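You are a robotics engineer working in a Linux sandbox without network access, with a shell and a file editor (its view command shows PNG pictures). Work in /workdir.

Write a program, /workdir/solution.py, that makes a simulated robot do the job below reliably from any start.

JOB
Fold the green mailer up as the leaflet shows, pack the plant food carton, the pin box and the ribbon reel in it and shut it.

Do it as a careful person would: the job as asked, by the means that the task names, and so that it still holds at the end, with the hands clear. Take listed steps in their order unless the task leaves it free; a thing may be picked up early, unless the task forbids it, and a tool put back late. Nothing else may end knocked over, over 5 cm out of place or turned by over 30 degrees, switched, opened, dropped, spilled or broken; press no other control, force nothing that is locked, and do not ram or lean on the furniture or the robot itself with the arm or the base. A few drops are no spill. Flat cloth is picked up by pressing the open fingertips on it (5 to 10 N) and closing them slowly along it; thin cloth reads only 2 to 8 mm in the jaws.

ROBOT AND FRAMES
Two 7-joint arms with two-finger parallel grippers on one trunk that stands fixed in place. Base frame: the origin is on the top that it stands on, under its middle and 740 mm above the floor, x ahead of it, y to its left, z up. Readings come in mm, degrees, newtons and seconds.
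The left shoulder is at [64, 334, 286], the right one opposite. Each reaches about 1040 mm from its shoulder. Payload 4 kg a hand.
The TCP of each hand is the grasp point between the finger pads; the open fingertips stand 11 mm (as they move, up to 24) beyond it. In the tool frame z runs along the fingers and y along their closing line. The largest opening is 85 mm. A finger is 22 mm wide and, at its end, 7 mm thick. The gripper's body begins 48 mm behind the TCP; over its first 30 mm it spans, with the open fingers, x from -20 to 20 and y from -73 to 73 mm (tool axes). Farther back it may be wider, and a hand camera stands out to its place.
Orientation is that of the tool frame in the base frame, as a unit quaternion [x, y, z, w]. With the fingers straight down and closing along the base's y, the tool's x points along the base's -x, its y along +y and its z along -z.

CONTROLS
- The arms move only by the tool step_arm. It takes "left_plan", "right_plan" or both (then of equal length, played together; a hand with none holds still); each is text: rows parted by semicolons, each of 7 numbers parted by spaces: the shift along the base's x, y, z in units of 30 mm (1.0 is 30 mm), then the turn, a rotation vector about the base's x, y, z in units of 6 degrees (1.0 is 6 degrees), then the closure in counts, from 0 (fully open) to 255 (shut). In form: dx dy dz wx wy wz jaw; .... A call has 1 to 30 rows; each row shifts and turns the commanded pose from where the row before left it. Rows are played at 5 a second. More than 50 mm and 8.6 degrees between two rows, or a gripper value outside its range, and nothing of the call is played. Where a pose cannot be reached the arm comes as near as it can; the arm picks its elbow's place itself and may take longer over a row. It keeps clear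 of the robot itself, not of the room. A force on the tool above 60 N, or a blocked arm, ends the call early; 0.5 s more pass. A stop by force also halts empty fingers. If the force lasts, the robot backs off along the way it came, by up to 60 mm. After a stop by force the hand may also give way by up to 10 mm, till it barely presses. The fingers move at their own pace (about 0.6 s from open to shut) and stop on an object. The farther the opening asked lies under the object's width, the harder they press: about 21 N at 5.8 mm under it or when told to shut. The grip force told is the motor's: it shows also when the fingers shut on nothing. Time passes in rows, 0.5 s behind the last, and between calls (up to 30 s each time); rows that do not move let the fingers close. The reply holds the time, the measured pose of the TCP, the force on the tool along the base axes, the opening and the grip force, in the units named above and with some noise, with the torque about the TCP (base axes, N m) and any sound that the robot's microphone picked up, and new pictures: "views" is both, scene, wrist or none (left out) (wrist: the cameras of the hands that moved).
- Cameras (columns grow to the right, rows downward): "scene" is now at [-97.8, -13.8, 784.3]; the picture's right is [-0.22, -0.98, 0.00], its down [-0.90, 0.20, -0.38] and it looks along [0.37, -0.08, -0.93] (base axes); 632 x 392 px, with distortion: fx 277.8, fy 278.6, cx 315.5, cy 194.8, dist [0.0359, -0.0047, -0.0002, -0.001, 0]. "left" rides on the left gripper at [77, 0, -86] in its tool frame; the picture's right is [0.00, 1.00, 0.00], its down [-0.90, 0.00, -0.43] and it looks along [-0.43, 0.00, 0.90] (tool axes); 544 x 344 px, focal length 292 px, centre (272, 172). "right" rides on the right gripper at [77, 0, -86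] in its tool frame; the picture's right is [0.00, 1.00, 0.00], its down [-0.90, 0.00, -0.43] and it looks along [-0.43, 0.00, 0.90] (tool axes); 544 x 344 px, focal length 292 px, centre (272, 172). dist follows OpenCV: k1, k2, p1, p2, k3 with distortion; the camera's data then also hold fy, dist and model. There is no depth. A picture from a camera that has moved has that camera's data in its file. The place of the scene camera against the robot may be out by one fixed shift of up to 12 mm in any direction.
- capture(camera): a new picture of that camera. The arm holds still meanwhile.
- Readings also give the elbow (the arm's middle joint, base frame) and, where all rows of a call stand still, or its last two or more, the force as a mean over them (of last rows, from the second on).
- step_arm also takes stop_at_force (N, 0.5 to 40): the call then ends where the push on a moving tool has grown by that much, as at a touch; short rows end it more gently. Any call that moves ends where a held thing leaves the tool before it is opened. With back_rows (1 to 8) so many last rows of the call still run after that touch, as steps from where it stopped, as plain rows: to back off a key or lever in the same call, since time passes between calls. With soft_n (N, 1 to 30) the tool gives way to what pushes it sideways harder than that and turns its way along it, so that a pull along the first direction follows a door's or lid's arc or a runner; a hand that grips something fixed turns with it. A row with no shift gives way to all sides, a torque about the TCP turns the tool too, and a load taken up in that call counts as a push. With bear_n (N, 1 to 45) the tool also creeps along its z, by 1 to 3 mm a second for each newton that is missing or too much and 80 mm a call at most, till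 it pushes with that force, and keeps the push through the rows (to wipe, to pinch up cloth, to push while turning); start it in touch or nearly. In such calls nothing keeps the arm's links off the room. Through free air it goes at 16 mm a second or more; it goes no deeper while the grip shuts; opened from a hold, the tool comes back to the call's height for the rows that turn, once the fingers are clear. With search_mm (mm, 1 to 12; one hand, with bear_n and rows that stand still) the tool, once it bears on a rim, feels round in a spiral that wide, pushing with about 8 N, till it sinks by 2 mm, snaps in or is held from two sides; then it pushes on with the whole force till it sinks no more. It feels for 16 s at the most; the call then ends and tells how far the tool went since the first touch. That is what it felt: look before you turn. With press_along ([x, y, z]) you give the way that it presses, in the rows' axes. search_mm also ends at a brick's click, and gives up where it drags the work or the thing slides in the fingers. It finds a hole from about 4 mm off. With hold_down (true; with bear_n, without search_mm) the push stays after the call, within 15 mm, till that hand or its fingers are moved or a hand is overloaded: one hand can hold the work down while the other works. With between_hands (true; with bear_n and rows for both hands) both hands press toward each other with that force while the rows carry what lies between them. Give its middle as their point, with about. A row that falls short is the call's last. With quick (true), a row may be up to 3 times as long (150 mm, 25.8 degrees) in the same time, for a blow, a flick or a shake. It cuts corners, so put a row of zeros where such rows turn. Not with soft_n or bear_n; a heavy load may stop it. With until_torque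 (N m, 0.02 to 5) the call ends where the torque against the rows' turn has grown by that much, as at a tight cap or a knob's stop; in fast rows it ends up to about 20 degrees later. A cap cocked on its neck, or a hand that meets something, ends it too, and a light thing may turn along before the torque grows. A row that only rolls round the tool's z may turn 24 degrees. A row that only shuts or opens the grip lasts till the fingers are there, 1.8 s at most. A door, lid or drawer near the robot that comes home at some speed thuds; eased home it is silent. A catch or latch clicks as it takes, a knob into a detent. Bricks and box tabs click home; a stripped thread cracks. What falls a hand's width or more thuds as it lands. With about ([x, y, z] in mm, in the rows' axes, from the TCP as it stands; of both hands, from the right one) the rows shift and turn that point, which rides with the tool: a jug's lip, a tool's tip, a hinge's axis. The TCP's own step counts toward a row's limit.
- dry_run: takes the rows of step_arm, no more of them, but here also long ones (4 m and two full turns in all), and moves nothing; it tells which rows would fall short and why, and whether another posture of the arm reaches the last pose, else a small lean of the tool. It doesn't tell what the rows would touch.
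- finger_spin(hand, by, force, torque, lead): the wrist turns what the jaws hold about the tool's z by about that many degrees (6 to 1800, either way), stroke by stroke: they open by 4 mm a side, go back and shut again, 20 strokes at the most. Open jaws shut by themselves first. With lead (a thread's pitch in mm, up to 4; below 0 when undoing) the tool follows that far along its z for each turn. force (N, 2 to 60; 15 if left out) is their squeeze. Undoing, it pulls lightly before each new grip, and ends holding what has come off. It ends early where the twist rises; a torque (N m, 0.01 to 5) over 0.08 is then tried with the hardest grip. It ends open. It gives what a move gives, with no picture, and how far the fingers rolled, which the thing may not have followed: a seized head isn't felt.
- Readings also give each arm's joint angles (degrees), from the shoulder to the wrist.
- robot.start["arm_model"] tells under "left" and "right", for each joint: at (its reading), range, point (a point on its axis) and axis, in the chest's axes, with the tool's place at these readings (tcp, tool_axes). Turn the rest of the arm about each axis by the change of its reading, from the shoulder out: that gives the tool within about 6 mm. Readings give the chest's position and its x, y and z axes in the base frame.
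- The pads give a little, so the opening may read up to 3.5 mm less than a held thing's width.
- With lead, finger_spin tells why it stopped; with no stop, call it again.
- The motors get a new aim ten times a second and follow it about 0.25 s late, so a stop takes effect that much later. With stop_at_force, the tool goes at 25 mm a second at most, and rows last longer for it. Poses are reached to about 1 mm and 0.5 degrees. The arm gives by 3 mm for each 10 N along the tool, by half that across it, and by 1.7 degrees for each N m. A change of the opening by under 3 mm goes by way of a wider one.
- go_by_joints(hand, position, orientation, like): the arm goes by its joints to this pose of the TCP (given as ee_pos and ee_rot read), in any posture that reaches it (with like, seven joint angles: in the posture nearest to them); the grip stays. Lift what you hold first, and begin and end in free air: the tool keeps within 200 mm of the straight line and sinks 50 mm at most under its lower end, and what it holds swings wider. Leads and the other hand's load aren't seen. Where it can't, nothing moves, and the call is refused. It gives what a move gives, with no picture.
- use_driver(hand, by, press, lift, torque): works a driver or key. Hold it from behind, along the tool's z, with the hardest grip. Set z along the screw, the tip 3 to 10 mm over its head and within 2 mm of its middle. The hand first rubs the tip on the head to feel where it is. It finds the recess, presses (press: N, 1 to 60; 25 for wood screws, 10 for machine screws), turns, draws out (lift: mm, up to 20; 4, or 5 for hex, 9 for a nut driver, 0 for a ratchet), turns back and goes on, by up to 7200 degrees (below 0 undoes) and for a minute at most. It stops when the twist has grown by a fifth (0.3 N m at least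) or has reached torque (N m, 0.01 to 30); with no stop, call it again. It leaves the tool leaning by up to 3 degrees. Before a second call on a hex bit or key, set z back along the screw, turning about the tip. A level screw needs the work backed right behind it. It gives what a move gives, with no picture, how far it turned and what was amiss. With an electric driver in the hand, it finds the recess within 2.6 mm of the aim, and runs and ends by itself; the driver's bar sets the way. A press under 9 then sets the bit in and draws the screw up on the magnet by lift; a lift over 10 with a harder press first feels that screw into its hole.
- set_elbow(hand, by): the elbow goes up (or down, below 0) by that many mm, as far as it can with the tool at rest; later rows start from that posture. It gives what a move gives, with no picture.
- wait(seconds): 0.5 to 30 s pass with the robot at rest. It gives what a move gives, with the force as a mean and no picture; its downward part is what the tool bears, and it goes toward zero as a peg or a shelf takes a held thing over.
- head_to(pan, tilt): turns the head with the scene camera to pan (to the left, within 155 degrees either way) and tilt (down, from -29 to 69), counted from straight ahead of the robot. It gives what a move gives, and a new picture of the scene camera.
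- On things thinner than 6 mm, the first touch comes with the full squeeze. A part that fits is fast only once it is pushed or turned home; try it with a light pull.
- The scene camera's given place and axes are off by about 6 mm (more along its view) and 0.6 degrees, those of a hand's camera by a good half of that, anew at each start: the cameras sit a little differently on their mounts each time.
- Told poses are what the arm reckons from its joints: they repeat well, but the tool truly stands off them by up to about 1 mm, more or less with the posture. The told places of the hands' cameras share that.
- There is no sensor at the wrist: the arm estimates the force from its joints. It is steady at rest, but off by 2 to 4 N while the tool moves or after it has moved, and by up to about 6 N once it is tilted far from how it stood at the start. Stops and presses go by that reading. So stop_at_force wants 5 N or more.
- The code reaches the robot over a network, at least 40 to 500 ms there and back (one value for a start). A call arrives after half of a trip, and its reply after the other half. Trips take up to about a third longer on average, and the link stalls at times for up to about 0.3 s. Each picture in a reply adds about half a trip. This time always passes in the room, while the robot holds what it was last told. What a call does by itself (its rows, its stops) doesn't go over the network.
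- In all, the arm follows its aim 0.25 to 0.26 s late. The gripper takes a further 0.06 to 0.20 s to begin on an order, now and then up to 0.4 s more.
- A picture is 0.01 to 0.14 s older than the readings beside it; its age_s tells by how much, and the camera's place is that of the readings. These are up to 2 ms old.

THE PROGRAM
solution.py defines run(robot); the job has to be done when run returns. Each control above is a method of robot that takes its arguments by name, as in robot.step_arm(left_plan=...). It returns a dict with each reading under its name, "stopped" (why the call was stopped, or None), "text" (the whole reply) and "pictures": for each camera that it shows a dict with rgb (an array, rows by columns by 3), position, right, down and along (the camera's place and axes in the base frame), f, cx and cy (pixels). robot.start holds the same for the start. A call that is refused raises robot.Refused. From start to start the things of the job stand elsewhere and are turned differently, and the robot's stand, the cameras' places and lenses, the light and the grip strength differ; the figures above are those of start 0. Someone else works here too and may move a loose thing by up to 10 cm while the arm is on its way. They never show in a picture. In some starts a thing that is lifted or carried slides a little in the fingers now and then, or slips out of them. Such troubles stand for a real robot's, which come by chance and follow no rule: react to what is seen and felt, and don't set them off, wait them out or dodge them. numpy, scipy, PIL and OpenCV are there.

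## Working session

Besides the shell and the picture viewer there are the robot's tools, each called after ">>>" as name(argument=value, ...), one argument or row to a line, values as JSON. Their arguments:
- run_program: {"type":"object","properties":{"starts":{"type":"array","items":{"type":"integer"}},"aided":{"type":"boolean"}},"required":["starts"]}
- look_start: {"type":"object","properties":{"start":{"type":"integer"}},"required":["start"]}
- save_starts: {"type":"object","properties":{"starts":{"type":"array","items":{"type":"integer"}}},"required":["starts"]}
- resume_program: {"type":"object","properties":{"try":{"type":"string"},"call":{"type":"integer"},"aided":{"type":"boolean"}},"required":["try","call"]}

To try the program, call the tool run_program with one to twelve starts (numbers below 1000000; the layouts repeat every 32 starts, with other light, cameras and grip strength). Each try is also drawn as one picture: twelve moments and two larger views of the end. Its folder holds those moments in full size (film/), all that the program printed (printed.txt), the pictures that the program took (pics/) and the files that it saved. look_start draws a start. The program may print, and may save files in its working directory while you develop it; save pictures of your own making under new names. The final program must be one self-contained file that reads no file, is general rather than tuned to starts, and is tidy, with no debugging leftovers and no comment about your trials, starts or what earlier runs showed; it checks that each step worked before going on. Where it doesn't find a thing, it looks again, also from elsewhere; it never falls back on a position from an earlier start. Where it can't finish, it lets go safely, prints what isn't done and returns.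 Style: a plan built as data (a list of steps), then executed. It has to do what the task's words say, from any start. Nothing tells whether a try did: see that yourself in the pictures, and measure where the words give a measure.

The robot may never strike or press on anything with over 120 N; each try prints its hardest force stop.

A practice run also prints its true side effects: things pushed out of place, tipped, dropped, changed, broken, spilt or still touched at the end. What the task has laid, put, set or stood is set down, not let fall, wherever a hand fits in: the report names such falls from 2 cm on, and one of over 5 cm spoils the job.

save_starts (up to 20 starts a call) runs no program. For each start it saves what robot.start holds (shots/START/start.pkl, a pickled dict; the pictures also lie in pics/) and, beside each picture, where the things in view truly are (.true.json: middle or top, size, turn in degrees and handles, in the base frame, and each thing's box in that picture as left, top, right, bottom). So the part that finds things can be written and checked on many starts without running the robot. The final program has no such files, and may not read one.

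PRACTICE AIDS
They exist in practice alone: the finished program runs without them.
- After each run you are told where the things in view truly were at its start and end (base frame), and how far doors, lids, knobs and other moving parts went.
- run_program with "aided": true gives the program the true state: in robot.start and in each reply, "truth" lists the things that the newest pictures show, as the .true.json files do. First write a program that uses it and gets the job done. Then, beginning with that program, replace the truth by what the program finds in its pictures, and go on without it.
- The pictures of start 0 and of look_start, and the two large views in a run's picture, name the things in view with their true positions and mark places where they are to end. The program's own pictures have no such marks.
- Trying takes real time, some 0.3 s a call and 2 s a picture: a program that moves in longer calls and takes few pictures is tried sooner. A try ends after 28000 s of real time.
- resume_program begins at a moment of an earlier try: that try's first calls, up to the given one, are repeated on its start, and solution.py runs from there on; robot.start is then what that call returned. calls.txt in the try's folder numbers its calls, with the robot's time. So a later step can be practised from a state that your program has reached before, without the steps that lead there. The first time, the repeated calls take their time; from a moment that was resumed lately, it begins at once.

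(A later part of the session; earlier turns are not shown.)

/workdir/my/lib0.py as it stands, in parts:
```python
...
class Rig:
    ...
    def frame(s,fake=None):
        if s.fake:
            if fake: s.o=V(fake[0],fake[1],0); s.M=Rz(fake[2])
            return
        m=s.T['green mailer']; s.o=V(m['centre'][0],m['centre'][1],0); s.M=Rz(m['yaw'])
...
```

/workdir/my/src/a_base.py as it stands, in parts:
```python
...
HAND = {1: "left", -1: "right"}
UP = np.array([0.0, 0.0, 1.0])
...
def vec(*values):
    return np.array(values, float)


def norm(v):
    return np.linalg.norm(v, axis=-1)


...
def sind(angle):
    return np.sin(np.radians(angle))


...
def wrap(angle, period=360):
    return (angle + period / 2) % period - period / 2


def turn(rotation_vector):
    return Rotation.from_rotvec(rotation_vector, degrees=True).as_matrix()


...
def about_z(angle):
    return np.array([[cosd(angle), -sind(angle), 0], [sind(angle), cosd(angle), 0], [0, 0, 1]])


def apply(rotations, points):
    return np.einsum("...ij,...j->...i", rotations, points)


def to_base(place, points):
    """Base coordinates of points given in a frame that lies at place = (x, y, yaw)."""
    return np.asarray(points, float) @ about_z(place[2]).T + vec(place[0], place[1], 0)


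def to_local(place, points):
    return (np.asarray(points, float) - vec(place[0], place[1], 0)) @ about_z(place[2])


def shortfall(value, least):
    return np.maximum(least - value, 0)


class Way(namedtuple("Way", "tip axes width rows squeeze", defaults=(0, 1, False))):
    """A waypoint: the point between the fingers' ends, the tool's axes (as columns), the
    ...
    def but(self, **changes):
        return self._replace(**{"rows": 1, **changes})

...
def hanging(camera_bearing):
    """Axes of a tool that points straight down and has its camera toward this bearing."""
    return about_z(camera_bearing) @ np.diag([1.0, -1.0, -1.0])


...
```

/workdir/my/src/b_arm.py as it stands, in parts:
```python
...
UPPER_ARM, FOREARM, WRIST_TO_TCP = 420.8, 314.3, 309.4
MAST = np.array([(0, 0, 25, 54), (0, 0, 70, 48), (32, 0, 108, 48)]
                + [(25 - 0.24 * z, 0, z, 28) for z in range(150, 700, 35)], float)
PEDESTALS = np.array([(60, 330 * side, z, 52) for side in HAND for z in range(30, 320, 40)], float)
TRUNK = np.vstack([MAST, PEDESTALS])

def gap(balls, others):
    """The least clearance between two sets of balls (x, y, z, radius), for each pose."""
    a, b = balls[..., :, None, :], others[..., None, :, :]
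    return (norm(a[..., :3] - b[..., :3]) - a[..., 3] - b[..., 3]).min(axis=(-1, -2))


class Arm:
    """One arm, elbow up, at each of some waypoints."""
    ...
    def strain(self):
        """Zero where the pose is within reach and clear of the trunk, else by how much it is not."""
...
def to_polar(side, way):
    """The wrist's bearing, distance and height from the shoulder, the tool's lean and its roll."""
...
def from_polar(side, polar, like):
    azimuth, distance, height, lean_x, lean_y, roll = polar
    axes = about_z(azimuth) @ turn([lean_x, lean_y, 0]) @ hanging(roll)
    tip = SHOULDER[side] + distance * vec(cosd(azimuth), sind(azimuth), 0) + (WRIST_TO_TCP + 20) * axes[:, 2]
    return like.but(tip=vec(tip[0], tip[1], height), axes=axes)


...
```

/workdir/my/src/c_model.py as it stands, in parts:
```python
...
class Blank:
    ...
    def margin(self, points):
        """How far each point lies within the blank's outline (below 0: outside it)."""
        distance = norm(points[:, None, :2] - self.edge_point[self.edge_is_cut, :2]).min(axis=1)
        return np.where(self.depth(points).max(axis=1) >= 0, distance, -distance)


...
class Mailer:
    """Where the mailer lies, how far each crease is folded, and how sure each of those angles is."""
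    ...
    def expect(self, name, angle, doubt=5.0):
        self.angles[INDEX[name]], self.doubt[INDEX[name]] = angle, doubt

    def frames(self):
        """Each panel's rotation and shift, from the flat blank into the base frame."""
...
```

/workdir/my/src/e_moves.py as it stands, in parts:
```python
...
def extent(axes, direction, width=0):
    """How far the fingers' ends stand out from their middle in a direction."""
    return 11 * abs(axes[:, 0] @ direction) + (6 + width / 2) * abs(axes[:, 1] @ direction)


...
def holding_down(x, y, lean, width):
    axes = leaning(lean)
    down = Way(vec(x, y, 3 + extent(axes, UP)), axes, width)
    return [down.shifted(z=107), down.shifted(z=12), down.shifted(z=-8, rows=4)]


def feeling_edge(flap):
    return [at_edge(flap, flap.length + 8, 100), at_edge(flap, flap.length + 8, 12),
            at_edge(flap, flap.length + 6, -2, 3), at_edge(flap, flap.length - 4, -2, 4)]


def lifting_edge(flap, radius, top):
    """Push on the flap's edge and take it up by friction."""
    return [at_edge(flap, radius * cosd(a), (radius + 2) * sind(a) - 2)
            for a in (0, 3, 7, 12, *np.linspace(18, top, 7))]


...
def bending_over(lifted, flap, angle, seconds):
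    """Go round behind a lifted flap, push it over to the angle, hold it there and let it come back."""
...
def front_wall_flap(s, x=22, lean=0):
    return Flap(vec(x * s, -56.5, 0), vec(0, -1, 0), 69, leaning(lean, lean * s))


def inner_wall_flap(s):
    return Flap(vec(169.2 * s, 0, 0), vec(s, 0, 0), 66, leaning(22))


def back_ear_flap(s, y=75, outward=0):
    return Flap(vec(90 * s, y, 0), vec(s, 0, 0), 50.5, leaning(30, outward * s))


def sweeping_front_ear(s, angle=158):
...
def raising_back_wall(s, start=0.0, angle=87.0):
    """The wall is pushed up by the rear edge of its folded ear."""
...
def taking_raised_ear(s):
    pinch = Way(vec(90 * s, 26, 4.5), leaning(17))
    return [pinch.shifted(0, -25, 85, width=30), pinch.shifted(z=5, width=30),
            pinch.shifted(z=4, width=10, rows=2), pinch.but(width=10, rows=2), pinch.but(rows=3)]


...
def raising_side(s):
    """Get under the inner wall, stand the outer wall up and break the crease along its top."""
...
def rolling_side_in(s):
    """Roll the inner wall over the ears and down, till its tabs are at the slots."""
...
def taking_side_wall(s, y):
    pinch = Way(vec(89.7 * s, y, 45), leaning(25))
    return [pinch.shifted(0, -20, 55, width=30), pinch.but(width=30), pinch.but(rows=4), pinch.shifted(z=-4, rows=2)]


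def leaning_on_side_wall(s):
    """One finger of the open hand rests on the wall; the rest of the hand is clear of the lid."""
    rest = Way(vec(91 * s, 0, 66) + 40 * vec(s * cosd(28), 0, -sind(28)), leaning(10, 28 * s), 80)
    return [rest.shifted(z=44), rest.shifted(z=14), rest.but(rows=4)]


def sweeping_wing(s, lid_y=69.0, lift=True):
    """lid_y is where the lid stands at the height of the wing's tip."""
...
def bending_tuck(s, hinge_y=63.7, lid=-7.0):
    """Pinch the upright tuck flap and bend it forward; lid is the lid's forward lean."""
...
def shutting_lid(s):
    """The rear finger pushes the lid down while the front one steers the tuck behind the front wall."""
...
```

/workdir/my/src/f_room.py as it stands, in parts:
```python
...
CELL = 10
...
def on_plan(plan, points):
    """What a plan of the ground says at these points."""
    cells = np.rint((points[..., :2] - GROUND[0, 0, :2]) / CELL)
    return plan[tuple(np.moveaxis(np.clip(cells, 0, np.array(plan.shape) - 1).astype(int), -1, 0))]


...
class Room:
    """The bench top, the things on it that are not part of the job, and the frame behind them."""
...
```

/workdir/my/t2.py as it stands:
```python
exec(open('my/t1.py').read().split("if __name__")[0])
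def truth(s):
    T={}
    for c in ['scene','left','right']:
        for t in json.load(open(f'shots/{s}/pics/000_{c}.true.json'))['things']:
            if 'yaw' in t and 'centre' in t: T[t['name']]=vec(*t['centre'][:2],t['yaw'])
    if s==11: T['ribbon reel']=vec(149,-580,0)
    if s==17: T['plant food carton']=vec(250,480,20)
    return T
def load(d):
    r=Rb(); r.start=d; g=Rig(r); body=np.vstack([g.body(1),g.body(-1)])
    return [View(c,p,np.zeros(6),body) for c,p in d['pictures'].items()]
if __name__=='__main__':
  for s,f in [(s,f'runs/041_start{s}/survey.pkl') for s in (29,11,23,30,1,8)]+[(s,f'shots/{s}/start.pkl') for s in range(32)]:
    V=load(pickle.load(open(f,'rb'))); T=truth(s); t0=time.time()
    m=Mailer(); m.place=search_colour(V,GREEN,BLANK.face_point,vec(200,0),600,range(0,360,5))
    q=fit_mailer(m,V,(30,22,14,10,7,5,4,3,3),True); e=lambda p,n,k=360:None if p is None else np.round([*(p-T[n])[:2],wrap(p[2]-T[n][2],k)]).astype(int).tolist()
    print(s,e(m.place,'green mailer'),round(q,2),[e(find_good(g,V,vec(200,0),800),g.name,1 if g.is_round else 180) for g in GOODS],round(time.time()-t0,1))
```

View /workdir/my/a.png

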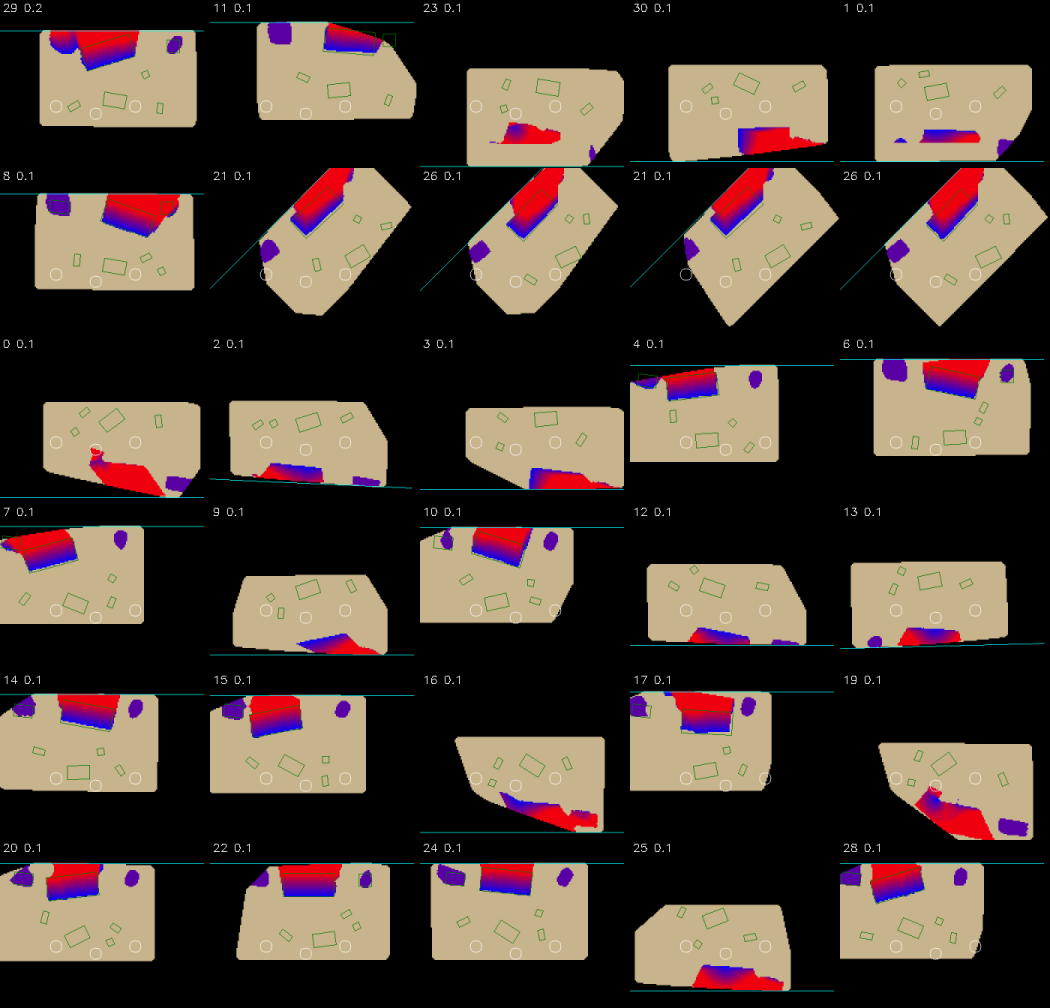

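```bash
cd /workdir; python3 - <<'EOF'
s=open('my/src/b_arm.py').read()
old=s[s.index("MAST = np.array"):s.index("TRUNK = np.vstack")]
new='''MAST = np.array([(32, 0, 108, 48)] + [(25 - 0.24 * z, 0, z, 28) for z in range(150, 700, 35)], float)
PEDESTALS = np.array([(0, 0, 25, 54), (0, 0, 70, 48)]
                     + [(60, 330 * side, z, 52) for side in HAND for z in range(30, 320, 40)], float)
'''
s=s.replace(old,new)
open('my/src/b_arm.py','w').write(s)
EOF
cat >> my/src/f_room.py <<'EOF'
class Space:
    """What one arm has to keep clear of: the room, some more points, and the other arm's balls."""

    def __init__(self, room, side, things=(), other_arm=None):
        self.room, self.side, self.other_arm = room, side, other_arm
        self.tree = cKDTree(np.vstack([room.points, *things]))

    def cost(self, ways):
        """For each waypoint: nought if the arm can be there, else by how much it cannot."""
        arm = Arm(self.side, ways)
        balls = arm.balls()
        centres, radii = balls[..., :3], balls[..., 3]
        normal, offset = self.room.back
        free = np.minimum(self.tree.query(centres, distance_upper_bound=70)[0], offset - 10 - centres @ normal)
        cost = arm.strain() + shortfall(free - radii, 8).max(axis=1)
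        return cost if self.other_arm is None else cost + shortfall(gap(balls, self.other_arm), 10)

    def flight(self, start, goal, last_joint):
        """The clearest of some arcs round the shoulder from one waypoint to another."""
        first, last = to_polar(self.side, start), to_polar(self.side, goal)
        first[5] = wrap(first[5] + self.side * last_joint) - self.side * last_joint
        part = np.linspace(0, 1, 3 + int(max(norm(goal.tip - start.tip) / 45, abs(last[5] - first[5]) / 16)))
        paths = []
        for lift, pull in itertools.product((-1000, 0, 60, 130, 220), (0, -70, 70)):
            polar = first + part[:, None] * (last - first)
            polar[:, 1] += pull * np.sin(np.pi * part)
            polar[:, 2] = np.maximum(polar[:, 2], max(first[2], last[2]) + lift)
            rising, sinking = (np.linspace(a, b, int(abs(b[2] - a[2]) / 45 + 0.99) + 1)[1:]
                               for a, b in ((first, polar[0]), (polar[-1], last)))
            polar = np.vstack([rising, polar[1:], sinking])
            widths = np.linspace(start.width, goal.width, len(polar))
            paths.append([from_polar(self.side, row, goal.but(width=width)) for row, width in zip(polar, widths)])
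        return min(paths, key=lambda path: self.cost(path).sum() + len(path))


def best_place(room, nominal, card, work):
    """The place near a nominal one that has room for these points of the card and for
    work = {side: waypoints}, with the bench under every fingertip that goes down to it."""
    spaces = {side: Space(room, side) for side in work}
    low = np.array([way.tip for ways in work.values() for way in ways if way.tip[2] < 6] + [np.zeros(3)])

    def cost(place):
        points = to_base(place, card)
        raised = np.c_[points, np.where(points[:, 2] > 15, 0, -1e3)]
        return (sum(spaces[side].cost([way.at(place) for way in ways[::3]]).max() for side, ways in work.items())
                + shortfall(on_plan(room.clear, points), 10).max() + 3 * shortfall(gap(raised, TRUNK), 12)
                + 2 * shortfall(on_plan(room.within, low), 5).max() + 0.1 * norm((place - nominal) * vec(1, 1, 3)))

    steps = [vec(*step) * vec(1, 1, 0.4) for step in itertools.product((0, -1, 1), repeat=3)]
    best = nominal
    for size in (32, 32, 16, 16, 8, 8, 4):
        best = min((best + size * step for step in steps), key=cost)
    return best


class Route:
    """The best ways to slide the flat blank to a goal, from everywhere on a grid."""

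    MIDDLE = vec(0, 52, 0)
    OUTLINE = BLANK.edge_point[BLANK.edge_is_cut][::3]
    STEP = vec(20, 20, 15)

    def __init__(self, room, goal):
        self.room = room
        grid = np.moveaxis(np.mgrid[-9:20, -32:33, 0:24], 0, -1)
        self.nodes = self.centred(goal) + grid.reshape(-1, 3) * self.STEP
        index = np.arange(len(self.nodes)).reshape(grid.shape[:3])
        toll = np.concatenate([self.toll(nodes) for nodes in np.array_split(self.nodes, 20)])
        tails = np.concatenate([np.roll(index, step, (0, 1, 2)).ravel()
                                for step in list(itertools.product((-1, 0, 1), repeat=3))[:13]])
        heads = np.tile(index.ravel(), 13)
        weights = self.length(self.nodes[heads] - self.nodes[tails]) * (2 + toll[heads] + toll[tails])
        self.onward = dijkstra(sparse.csr_matrix((weights, (heads, tails))), False, index[9, 32, 0], True)[1]

    @classmethod
    def centred(cls, place, sign=1):
        """The place of the blank's middle; with sign -1, the other way round."""
        return vec(*to_base(place, sign * cls.MIDDLE)[:2], place[2])

    @staticmethod
    def length(change):
        return np.hypot(norm(change[..., :2]), 3.5 * wrap(change[..., 2]))

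    def toll(self, nodes):
        turned = (self.OUTLINE - self.MIDDLE) @ turn(nodes[:, 2:] * UP).transpose(0, 2, 1)
        return (0.3 * shortfall(on_plan(self.room.clear, nodes[:, None] + turned), 25).max(axis=1)
                + 0.05 * shortfall(np.minimum(on_plan(self.room.within, nodes) - 30, nodes[:, 0]), 130))

    def onward_from(self, place):
        """The places of the blank from here to the goal."""
        node, path = self.length(self.nodes - self.centred(place)).argmin(), []
        while node >= 0:
            path.append(self.centred(self.nodes[node], -1))
            node = self.onward[node]
        return path

    def stops(self, place):
        """The places on the way that one straight stroke can reach, the farthest first."""
        here, nodes = self.centred(place), np.array([self.centred(stop) for stop in self.onward_from(place)])
        nodes[:, 2] = here[2] + wrap(nodes[:, 2] - here[2])
        allowed = np.maximum.accumulate(self.toll(np.vstack([here, nodes])))[1:] + 2
        return [self.centred(node, -1) for n, node in enumerate(nodes) if n == min(1, len(nodes) - 1) or (
            n > 1 and self.length(node - here) < 185 and self.toll(np.linspace(here, node, 6)).max() < allowed[n])][::-1]


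def drag_stroke(spaces, place, goal):
    """Paths for two fingertips that drag the blank to a goal, and what is amiss with them.
    The tips slip on the card, so they have to shift and turn farther than it does."""
    axes = turn([0, 25, 0]) @ hanging(0)
    spots = BLANK.face_point[BLANK.margin(BLANK.face_point) > 18]
    pairs = np.random.default_rng(0).choice(spots, (6000, 2))
    pairs = pairs[(abs(norm(pairs[:, 0] - pairs[:, 1]) - 215) < 60)
                  & (to_base(goal, pairs[:, 0] - pairs[:, 1])[:, 1] > goal[1])]
    start, end = to_base(place, pairs), to_base(goal, pairs)
    middle = start.mean(axis=1, keepdims=True)
    parts = np.linspace(0, 1, 5)
    tips = np.array([middle + part / 0.8 * (end.mean(axis=1, keepdims=True) - middle)
                     + (start - middle) @ about_z(part / 0.55 * (goal[2] - place[2])).T for part in parts])
    tips[..., 2] = 3 + extent(axes, UP)
    amiss = sum(shortfall(BLANK.margin(to_local(place + part * (goal - place), at.reshape(-1, 3))), 20)
                for part, at in zip(parts, tips)).reshape(-1, 2).sum(axis=1)
    amiss += shortfall(on_plan(spaces[1].room.within, tips), 15).max(axis=(0, 2))
    for n, side in enumerate(HAND):
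        cells, cell = np.unique(np.rint(tips[:, :, n].reshape(-1, 3) / CELL), axis=0, return_inverse=True)
        amiss += spaces[side].cost([Way(tip, axes) for tip in cells * CELL])[cell].reshape(5, -1).max(axis=0)
    effort = 0.02 * norm(tips[-1] - tips[0]).max(axis=1) + 0.01 * norm(pairs.mean(axis=1) - Route.MIDDLE)
    options = []
    for pair in np.argsort(amiss + effort)[:150]:
        paths = {side: [Way(tip, axes) for tip in tips[:, pair, n]] for n, side in enumerate(HAND)}
        crowding = shortfall(gap(*(Arm(side, paths[side]).balls() for side in HAND)), 12).max()
        options.append((amiss[pair] + crowding + effort[pair], amiss[pair] + crowding, paths))
    return min(options, key=lambda option: option[0])[1:]


EOF
cat >> my/src/e_moves.py <<'EOF'
def grasps(good):
    """Ways to take a good across its width, in its own frame."""
    return [Way(UP * (3.5 + 11 * abs(sind(lean))), about_z(yaw) @ turn([0, lean, 0]) @ hanging(0), good.width, 1, True)
            for lean in (0, 10, -12, 20, -25, 30, 38) for yaw in range(0, 360, 30 if good.is_round else 180)]


EOF
cat > my/t5.py <<'EOF'
exec(open('my/t4.py').read().split("if __name__=='__main__':\n    ims")[0])
flat=lambda strokes:[w for s in strokes for w in s]
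def card(*states):
    out=[]
    for st in states:
        m=Mailer()
        for n,a in st.items(): m.expect(n,a)
        R,S=m.frames(); out.append((apply(R[BLANK.edge_panel],BLANK.edge_point)+S[BLANK.edge_panel])[BLANK.edge_is_cut])
    return np.vstack(out)
def creasing(s):
    w=flat(sweeping_front_ear(s))+feeling_edge(inner_wall_flap(s))+lifting_edge(inner_wall_flap(s),62,70)+feeling_edge(back_ear_flap(s))+flat(bending_over(back_ear_flap(s),back_ear_flap(s,68,8),162,3))+holding_down(66*s,32,3,60)
    if s<0: w+=feeling_edge(front_wall_flap(s))+flat(bending_over(front_wall_flap(s),front_wall_flap(s,72,15),153,7))
    return w
side=lambda s:flat(raising_side(s)+rolling_side_in(s))
ST=[(vec(210,0,90),card({}),{s:creasing(s) for s in HAND}),
    (vec(308,-139,90),card(*({'back wall':a,'front wall':86,'left front ear':90,'right front ear':90} for a in(0,8,12,25,45))),{1:flat(raising_back_wall(1))+side(1),-1:holding_down(-23,0,12,50)+taking_raised_ear(-1)}),
    (vec(240,30,90),card({'back wall':84,'lid':-5,'front wall':86,'left front ear':90,'right front ear':90,'left outer wall':90,'left wall top':90,'left inner wall':90}),
     {1:flat(sweeping_wing(1)+bending_tuck(1)+shutting_lid(1))+taking_side_wall(1,-5),-1:side(-1)+flat(sweeping_wing(-1))+leaning_on_side_wall(-1)})]
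if __name__=='__main__':
  for s in map(int,sys.argv[1:]):
    d=pickle.load(open(f'shots/{s}/start.pkl','rb')); V=sorted(load(d),key=lambda v:v.camera!='scene'); p=truth(s)['green mailer']; room=Room(V,p); t0=time.time(); o=[]
    sp={k:Space(room,k) for k in HAND}; P=[]
    for nom,c,w in ST:
        b=best_place(room,nom,c,w); P.append(b); pts=to_base(b,c)
        o.append(f"{b.round().tolist()} {[round(sp[k].cost([x.at(b) for x in w[k]]).max()) for k in w]} clear {on_plan(room.clear,pts).min():.0f} trunk {gap(np.c_[pts,np.where(pts[:,2]>15,0,-1e3)],TRUNK):.0f}")
    print(s,' | '.join(o),round(time.time()-t0,1)); t0=time.time()
    r=Route(room,P[0]); o=[f'{time.time()-t0:.1f}s']
    for k in range(12):
        if Route.length(Route.centred(p)-Route.centred(P[0]))<8: break
        for stop in r.stops(p)[::2]:
            am,paths=drag_stroke(sp,p,stop)
            if am<5: break
        o.append(f"{stop.round().astype(int).tolist()} a{am:.0f} t{r.toll(Route.centred(stop)[None])[0]:.0f}"); p=stop
    print('    ',' '.join(o),round(time.time()-t0,1))
EOF
python3 my/t5.py 27 3 13 29 21 26 11 8
```

```text
27 [234.0, 0.0, 90.0] [0, 0] clear 15 trunk 1013 | [308.0, -139.0, 90.0] [0, 0] clear 85 trunk 15 | [240.0, 34.0, 90.0] [0, 0] clear 215 trunk 100 2.0
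     0.2s [234, 0, 90] a0 t3 0.5
3 [210.0, 0.0, 90.0] [0, 0] clear 101 trunk 1031 | [308.0, -139.0, 90.0] [0, 0] clear 165 trunk 15 | [240.0, 34.0, 90.0] [0, 0] clear 315 trunk 100 1.9
     0.2s [210, -100, 90] a0 t0 [210, 0, 90] a0 t0 0.7
13 [214.0, 0.0, 90.0] [0, 0] clear 15 trunk 1030 | [308.0, -139.0, 90.0] [0, 0] clear 105 trunk 15 | [240.0, 34.0, 90.0] [0, 0] clear 225 trunk 100 1.8
     0.2s [214, 0, 90] a0 t3 0.5
29 [210.0, 0.0, 90.0] [0, 18] clear 15 trunk 1031 | [292.0, -123.0, 98.0] [0, 0] clear 35 trunk 13 | [240.0, 34.0, 90.0] [0, 0] clear 55 trunk 100 2.2
     0.2s [112, -115, -150] a0 t0 [131, -90, -195] a0 t1 [203, -54, -240] a0 t0 [210, 0, -270] a0 t3 1.3
21 [234.0, -52.0, 80.0] [9, 11] clear 15 trunk 1008 | [308.0, -139.0, 90.0] [0, 0] clear 25 trunk 15 | [240.0, 34.0, 90.0] [0, 0] clear 80 trunk 100 2.4
     0.2s [201, -411, -25] a8 t0 [181, -352, 20] a0 t0 [203, -256, 50] a0 t0 [214, -92, 80] a0 t0 [234, -52, 80] a0 t3 1.7
26 [186.0, -60.0, 95.0] [10, 24] clear 45 trunk 998 | [288.0, -123.0, 103.0] [15, 0] clear 15 trunk 13 | [240.0, 34.0, 90.0] [0, 0] clear 55 trunk 100 2.7
     0.2s [191, -434, -55] a0 t0 [165, -396, -10] a4 t0 [164, -327, 35] a0 t0 [185, -234, 80] a0 t0 [186, -60, 95] a0 t0 2.1
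11 [210.0, 0.0, 90.0] [0, 0] clear 201 trunk 1031 | [308.0, -139.0, 90.0] [0, 0] clear 135 trunk 15 | [240.0, 34.0, 90.0] [0, 0] clear 217 trunk 100 2.0
     0.2s [141, -257, -45] a0 t0 [158, -212, 0] a0 t0 [195, -137, 45] a0 t0 [210, -20, 90] a0 t0 [210, 0, 90] a0 t0 1.6
8 [210.0, 0.0, 90.0] [0, 0] clear 129 trunk 1031 | [308.0, -139.0, 90.0] [0, 0] clear 31 trunk 15 | [240.0, 34.0, 90.0] [0, 0] clear 138 trunk 100 2.3
     0.2s [121, -103, -135] a0 t0 [158, -28, -180] a0 t0 [195, 17, -225] a0 t0 [210, 0, -270] a0 t0 1.4
```

```bash
cd /workdir; wc -l my/src/*.py; sed -i 's/on_plan(room.within, low), 5).max() + 0.1 \* norm/on_plan(room.within, to_base(place, low)), 5).max()\n                + 0.1 * norm/' my/src/f_room.py; grep -n "to_base(place, low)" -A2 my/src/f_room.py; grep -c "^def grasps" my/src/e_moves.py; grep -c "^class Route" my/src/f_room.py; python3 my/t5.py $(seq 0 31) | cut -c1-230 | sed 's/\.0//g'
```

```text
  128 my/src/a_base.py
  193 my/src/b_arm.py
  151 my/src/c_model.py
  237 my/src/d_vision.py
  246 my/src/e_moves.py
  202 my/src/f_room.py
 1157 total
115:                + 2 * shortfall(on_plan(room.within, to_base(place, low)), 5).max()
116-                + 0.1 * norm((place - nominal) * vec(1, 1, 3)))
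117-
1
1
0 [210, 0, 90] [0, 0] clear 17 trunk 1031 | [308, -139, 90] [0, 0] clear 115 trunk 15 | [240, 34, 90] [0, 0] clear 248 trunk 100 2.4
     0.3s [228, -7, 105] a0 t0 [210, 0, 90] a0 t0 0.9
1 [210, 0, 90] [0, 0] clear 45 trunk 1031 | [308, -139, 90] [0, 0] clear 145 trunk 15 | [240, 34, 90] [0, 0] clear 275 trunk 100 2.4
     0.3s [210, 0, 90] a0 t0 0.6
2 [210, 0, 90] [0, 0] clear 45 trunk 1031 | [308, -139, 90] [0, 0] clear 155 trunk 15 | [240, 34, 90] [0, 0] clear 266 trunk 100 2.6
     0.3s [210, 0, 90] a0 t0 0.6
3 [202, 0, 90] [0, 0] clear 94 trunk 1034 | [308, -139, 90] [0, 0] clear 165 trunk 15 | [240, 34, 90] [0, 0] clear 315 trunk 100 2.4
     0.3s [202, -100, 90] a0 t0 [202, 0, 90] a0 t0 0.9
4 [210, 0, 90] [0, 0] clear 109 trunk 1031 | [308, -139, 90] [0, 0] clear 90 trunk 15 | [240, 34, 90] [0, 0] clear 145 trunk 100 2.7
     0.3s [121, 63, -45] a0 t0 [158, -12, 0] a0 t0 [195, -37, 45] a0 t0 [210, 0, 90] a0 t0 1.6
5 [210, 24, 84] [0, 0] clear 15 trunk 995 | [308, -139, 90] [0, 0] clear 65 trunk 15 | [240, 34, 90] [0, 0] clear 196 trunk 100 2.6
     0.3s [270, -16, 84] a0 t0 [250, 24, 84] a0 t0 [210, 24, 84] a0 t2 1.2
6 [210, 0, 90] [0, 0] clear 125 trunk 1031 | [308, -139, 90] [0, 0] clear 65 trunk 15 | [240, 34, 90] [0, 0] clear 153 trunk 100 2.6
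     0.2s [121, -177, -45] a0 t0 [158, -132, 0] a0 t0 [195, -57, 45] a0 t0 [210, 0, 90] a0 t0 1.6
7 [210, 0, 90] [0, 0] clear 157 trunk 1031 | [308, -139, 90] [0, 0] clear 143 trunk 15 | [240, 34, 90] [0, 0] clear 182 trunk 100 2.5
     0.3s [132, 125, -150] a0 t0 [171, 70, -195] a0 t0 [203, 26, -240] a0 t0 [210, 0, -270] a0 t0 1.5
8 [210, 0, 90] [0, 0] clear 129 trunk 1031 | [308, -139, 90] [0, 0] clear 31 trunk 15 | [240, 34, 90] [0, 0] clear 138 trunk 100 2.6
     0.2s [121, -103, -135] a0 t0 [158, -28, -180] a0 t0 [195, 17, -225] a0 t0 [210, 0, -270] a0 t0 1.6
9 [210, 0, 90] [0, 0] clear 93 trunk 1031 | [308, -139, 90] [0, 0] clear 160 trunk 15 | [240, 34, 90] [0, 0] clear 323 trunk 100 2.7
     0.3s [210, 0, 90] a0 t0 0.6
10 [210, 0, 90] [0, 0] clear 75 trunk 1031 | [308, -139, 90] [0, 0] clear 53 trunk 15 | [240, 34, 90] [0, 0] clear 115 trunk 100 2.6
     0.3s [132, 55, -30] a0 t0 [171, 30, 15] a0 t0 [203, -6, 60] a0 t0 [210, 0, 90] a0 t0 1.6
11 [210, 0, 90] [0, 0] clear 201 trunk 1031 | [308, -139, 90] [0, 0] clear 135 trunk 15 | [240, 34, 90] [0, 0] clear 217 trunk 100 2.4
     0.3s [141, -257, -45] a0 t0 [158, -212, 0] a0 t0 [195, -137, 45] a0 t0 [210, -20, 90] a0 t0 [210, 0, 90] a0 t0 1.8
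12 [210, 0, 90] [0, 0] clear 17 trunk 1031 | [308, -139, 90] [0, 0] clear 138 trunk 15 | [240, 34, 90] [0, 0] clear 235 trunk 100 2.2
     0.2s [210, 0, 90] a0 t1 0.5
13 [214, 0, 90] [0, 0] clear 15 trunk 1030 | [308, -139, 90] [0, 0] clear 105 trunk 15 | [240, 34, 90] [0, 0] clear 225 trunk 100 2.4
     0.3s [214, 0, 90] a0 t3 0.6
14 [210, 0, 90] [0, 0] clear 125 trunk 1031 | [308, -139, 90] [0, 0] clear 95 trunk 15 | [240, 34, 90] [0, 0] clear 165 trunk 100 2.6
     0.2s [121, 63, -45] a0 t0 [158, -12, 0] a0 t0 [195, -37, 45] a0 t0 [210, 0, 90] a0 t0 1.5
15 [210, 0, 90] [0, 0] clear 121 trunk 1031 | [308, -139, 90] [0, 0] clear 103 trunk 15 | [240, 34, 90] [0, 0] clear 153 trunk 100 2.5
     0.2s [165, 90, -165] a0 t0 [204, 65, -210] a0 t0 [208, 13, -255] a0 t0 [210, 0, -270] a0 t0 1.6
16 [226, -8, 93] [0, 0] clear 15 trunk 1009 | [308, -139, 90] [0, 0] clear 135 trunk 15 | [240, 34, 90] [0, 0] clear 195 trunk 100 2.5
     0.3s [226, -8, 93] a0 t2 0.6
17 [210, 0, 90] [0, 0] clear 105 trunk 1031 | [308, -139, 90] [0, 0] clear 77 trunk 15 | [240, 34, 90] [0, 0] clear 136 trunk 100 2.4
     0.3s [132, 75, -30] a0 t0 [171, 10, 15] a0 t0 [203, -26, 60] a0 t0 [210, 0, 90] a0 t0 1.5
18 [214, 8, 88] [0, 0] clear 17 trunk 1018 | [308, -139, 90] [0, 0] clear 85 trunk 15 | [240, 34, 90] [0, 0] clear 221 trunk 100 2.4
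     0.3s [254, -12, 88] a0 t0 [214, 8, 88] a0 t2 0.9
19 [210, 0, 90] [0, 0] clear 35 trunk 1031 | [308, -139, 90] [0, 0] clear 138 trunk 15 | [240, 34, 90] [0, 0] clear 265 trunk 100 2.5
     0.3s [210, 0, 90] a0 t0 0.7
20 [210, 0, 90] [0, 0] clear 135 trunk 1031 | [308, -139, 90] [0, 0] clear 115 trunk 15 | [240, 34, 90] [0, 0] clear 168 trunk 100 2.3
     0.2s [145, 70, -15] a0 t0 [184, 15, 30] a0 t0 [208, -13, 75] a0 t0 [210, 0, 90] a0 t0 1.5
21 [234, -52, 80] [9, 11] clear 15 trunk 1008 | [308, -139, 90] [0, 0] clear 25 trunk 15 | [240, 34, 90] [0, 0] clear 80 trunk 100 2.9
     0.2s [201, -411, -25] a8 t0 [181, -352, 20] a0 t0 [203, -256, 50] a0 t0 [214, -92, 80] a0 t0 [234, -52, 80] a0 t3 1.8
22 [210, 0, 90] [0, 0] clear 135 trunk 1031 | [308, -139, 90] [0, 0] clear 105 trunk 15 | [240, 34, 90] [0, 0] clear 175 trunk 100 2.2
     0.3s [121, -137, -45] a0 t0 [158, -92, 0] a0 t0 [195, -37, 45] a0 t0 [210, 0, 90] a0 t0 1.4
23 [230, -112, 92] [0, 41] clear -31 trunk 973 | [312, -143, 92] [0, 0] clear 17 trunk 16 | [240, 34, 90] [0, 0] clear 55 trunk 100 2.3
     0.2s [230, -112, 92] a0 t17 0.6
24 [210, 0, 90] [0, 0] clear 145 trunk 1031 | [308, -139, 90] [0, 0] clear 115 trunk 15 | [240, 34, 90] [0, 0] clear 185 trunk 100 2.3
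     0.3s [165, 70, -165] a0 t0 [204, 65, -210] a0 t0 [208, 13, -255] a0 t0 [210, 0, -270] a0 t0 1.4
25 [210, 0, 90] [0, 0] clear 15 trunk 1031 | [308, -139, 90] [0, 0] clear 121 trunk 15 | [240, 34, 90] [0, 0] clear 237 trunk 100 2.3
     0.2s [210, 0, 90] a0 t3 0.5
26 [186, -60, 95] [10, 24] clear 45 trunk 998 | [288, -123, 103] [15, 0] clear 15 trunk 13 | [240, 34, 90] [0, 0] clear 55 trunk 100 3.1
     0.3s [191, -434, -55] a0 t0 [165, -396, -10] a4 t0 [164, -327, 35] a0 t0 [185, -234, 80] a0 t0 [186, -60, 95] a0 t0 2.2
27 [234, 0, 90] [0, 0] clear 15 trunk 1013 | [308, -139, 90] [0, 0] clear 85 trunk 15 | [240, 34, 90] [0, 0] clear 215 trunk 100 2.4
     0.2s [234, 0, 90] a0 t3 0.5
28 [210, 0, 90] [0, 0] clear 175 trunk 1031 | [308, -139, 90] [0, 0] clear 160 trunk 15 | [240, 34, 90] [0, 0] clear 201 trunk 100 2.6
     0.3s [192, 165, -150] a0 t0 [231, 130, -195] a0 t0 [243, 66, -240] a0 t0 [210, 0, -270] a0 t0 1.5
29 [210, 0, 90] [0, 18] clear 15 trunk 1031 | [292, -123, 98] [0, 0] clear 35 trunk 13 | [240, 34, 90] [0, 0] clear 55 trunk 100 2.9
     0.3s [112, -115, -150] a0 t0 [131, -90, -195] a0 t1 [203, -54, -240] a0 t0 [210, 0, -270] a0 t3 1.6
30 [210, 0, 90] [0, 0] clear 59 trunk 1031 | [308, -139, 90] [0, 0] clear 125 trunk 15 | [240, 34, 90] [0, 0] clear 277 trunk 100 2.5
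     0.3s [210, 0, 90] a0 t0 0.6
31 [222, 0, 92] [0, 0] clear 15 trunk 1023 | [308, -139, 90] [0, 0] clear 75 trunk 15 | [240, 34, 90] [0, 0] clear 226 trunk 100 2.4
     0.2s [241, -54, 77] a0 t0 [222, 0, 92] a0 t3 0.8
```

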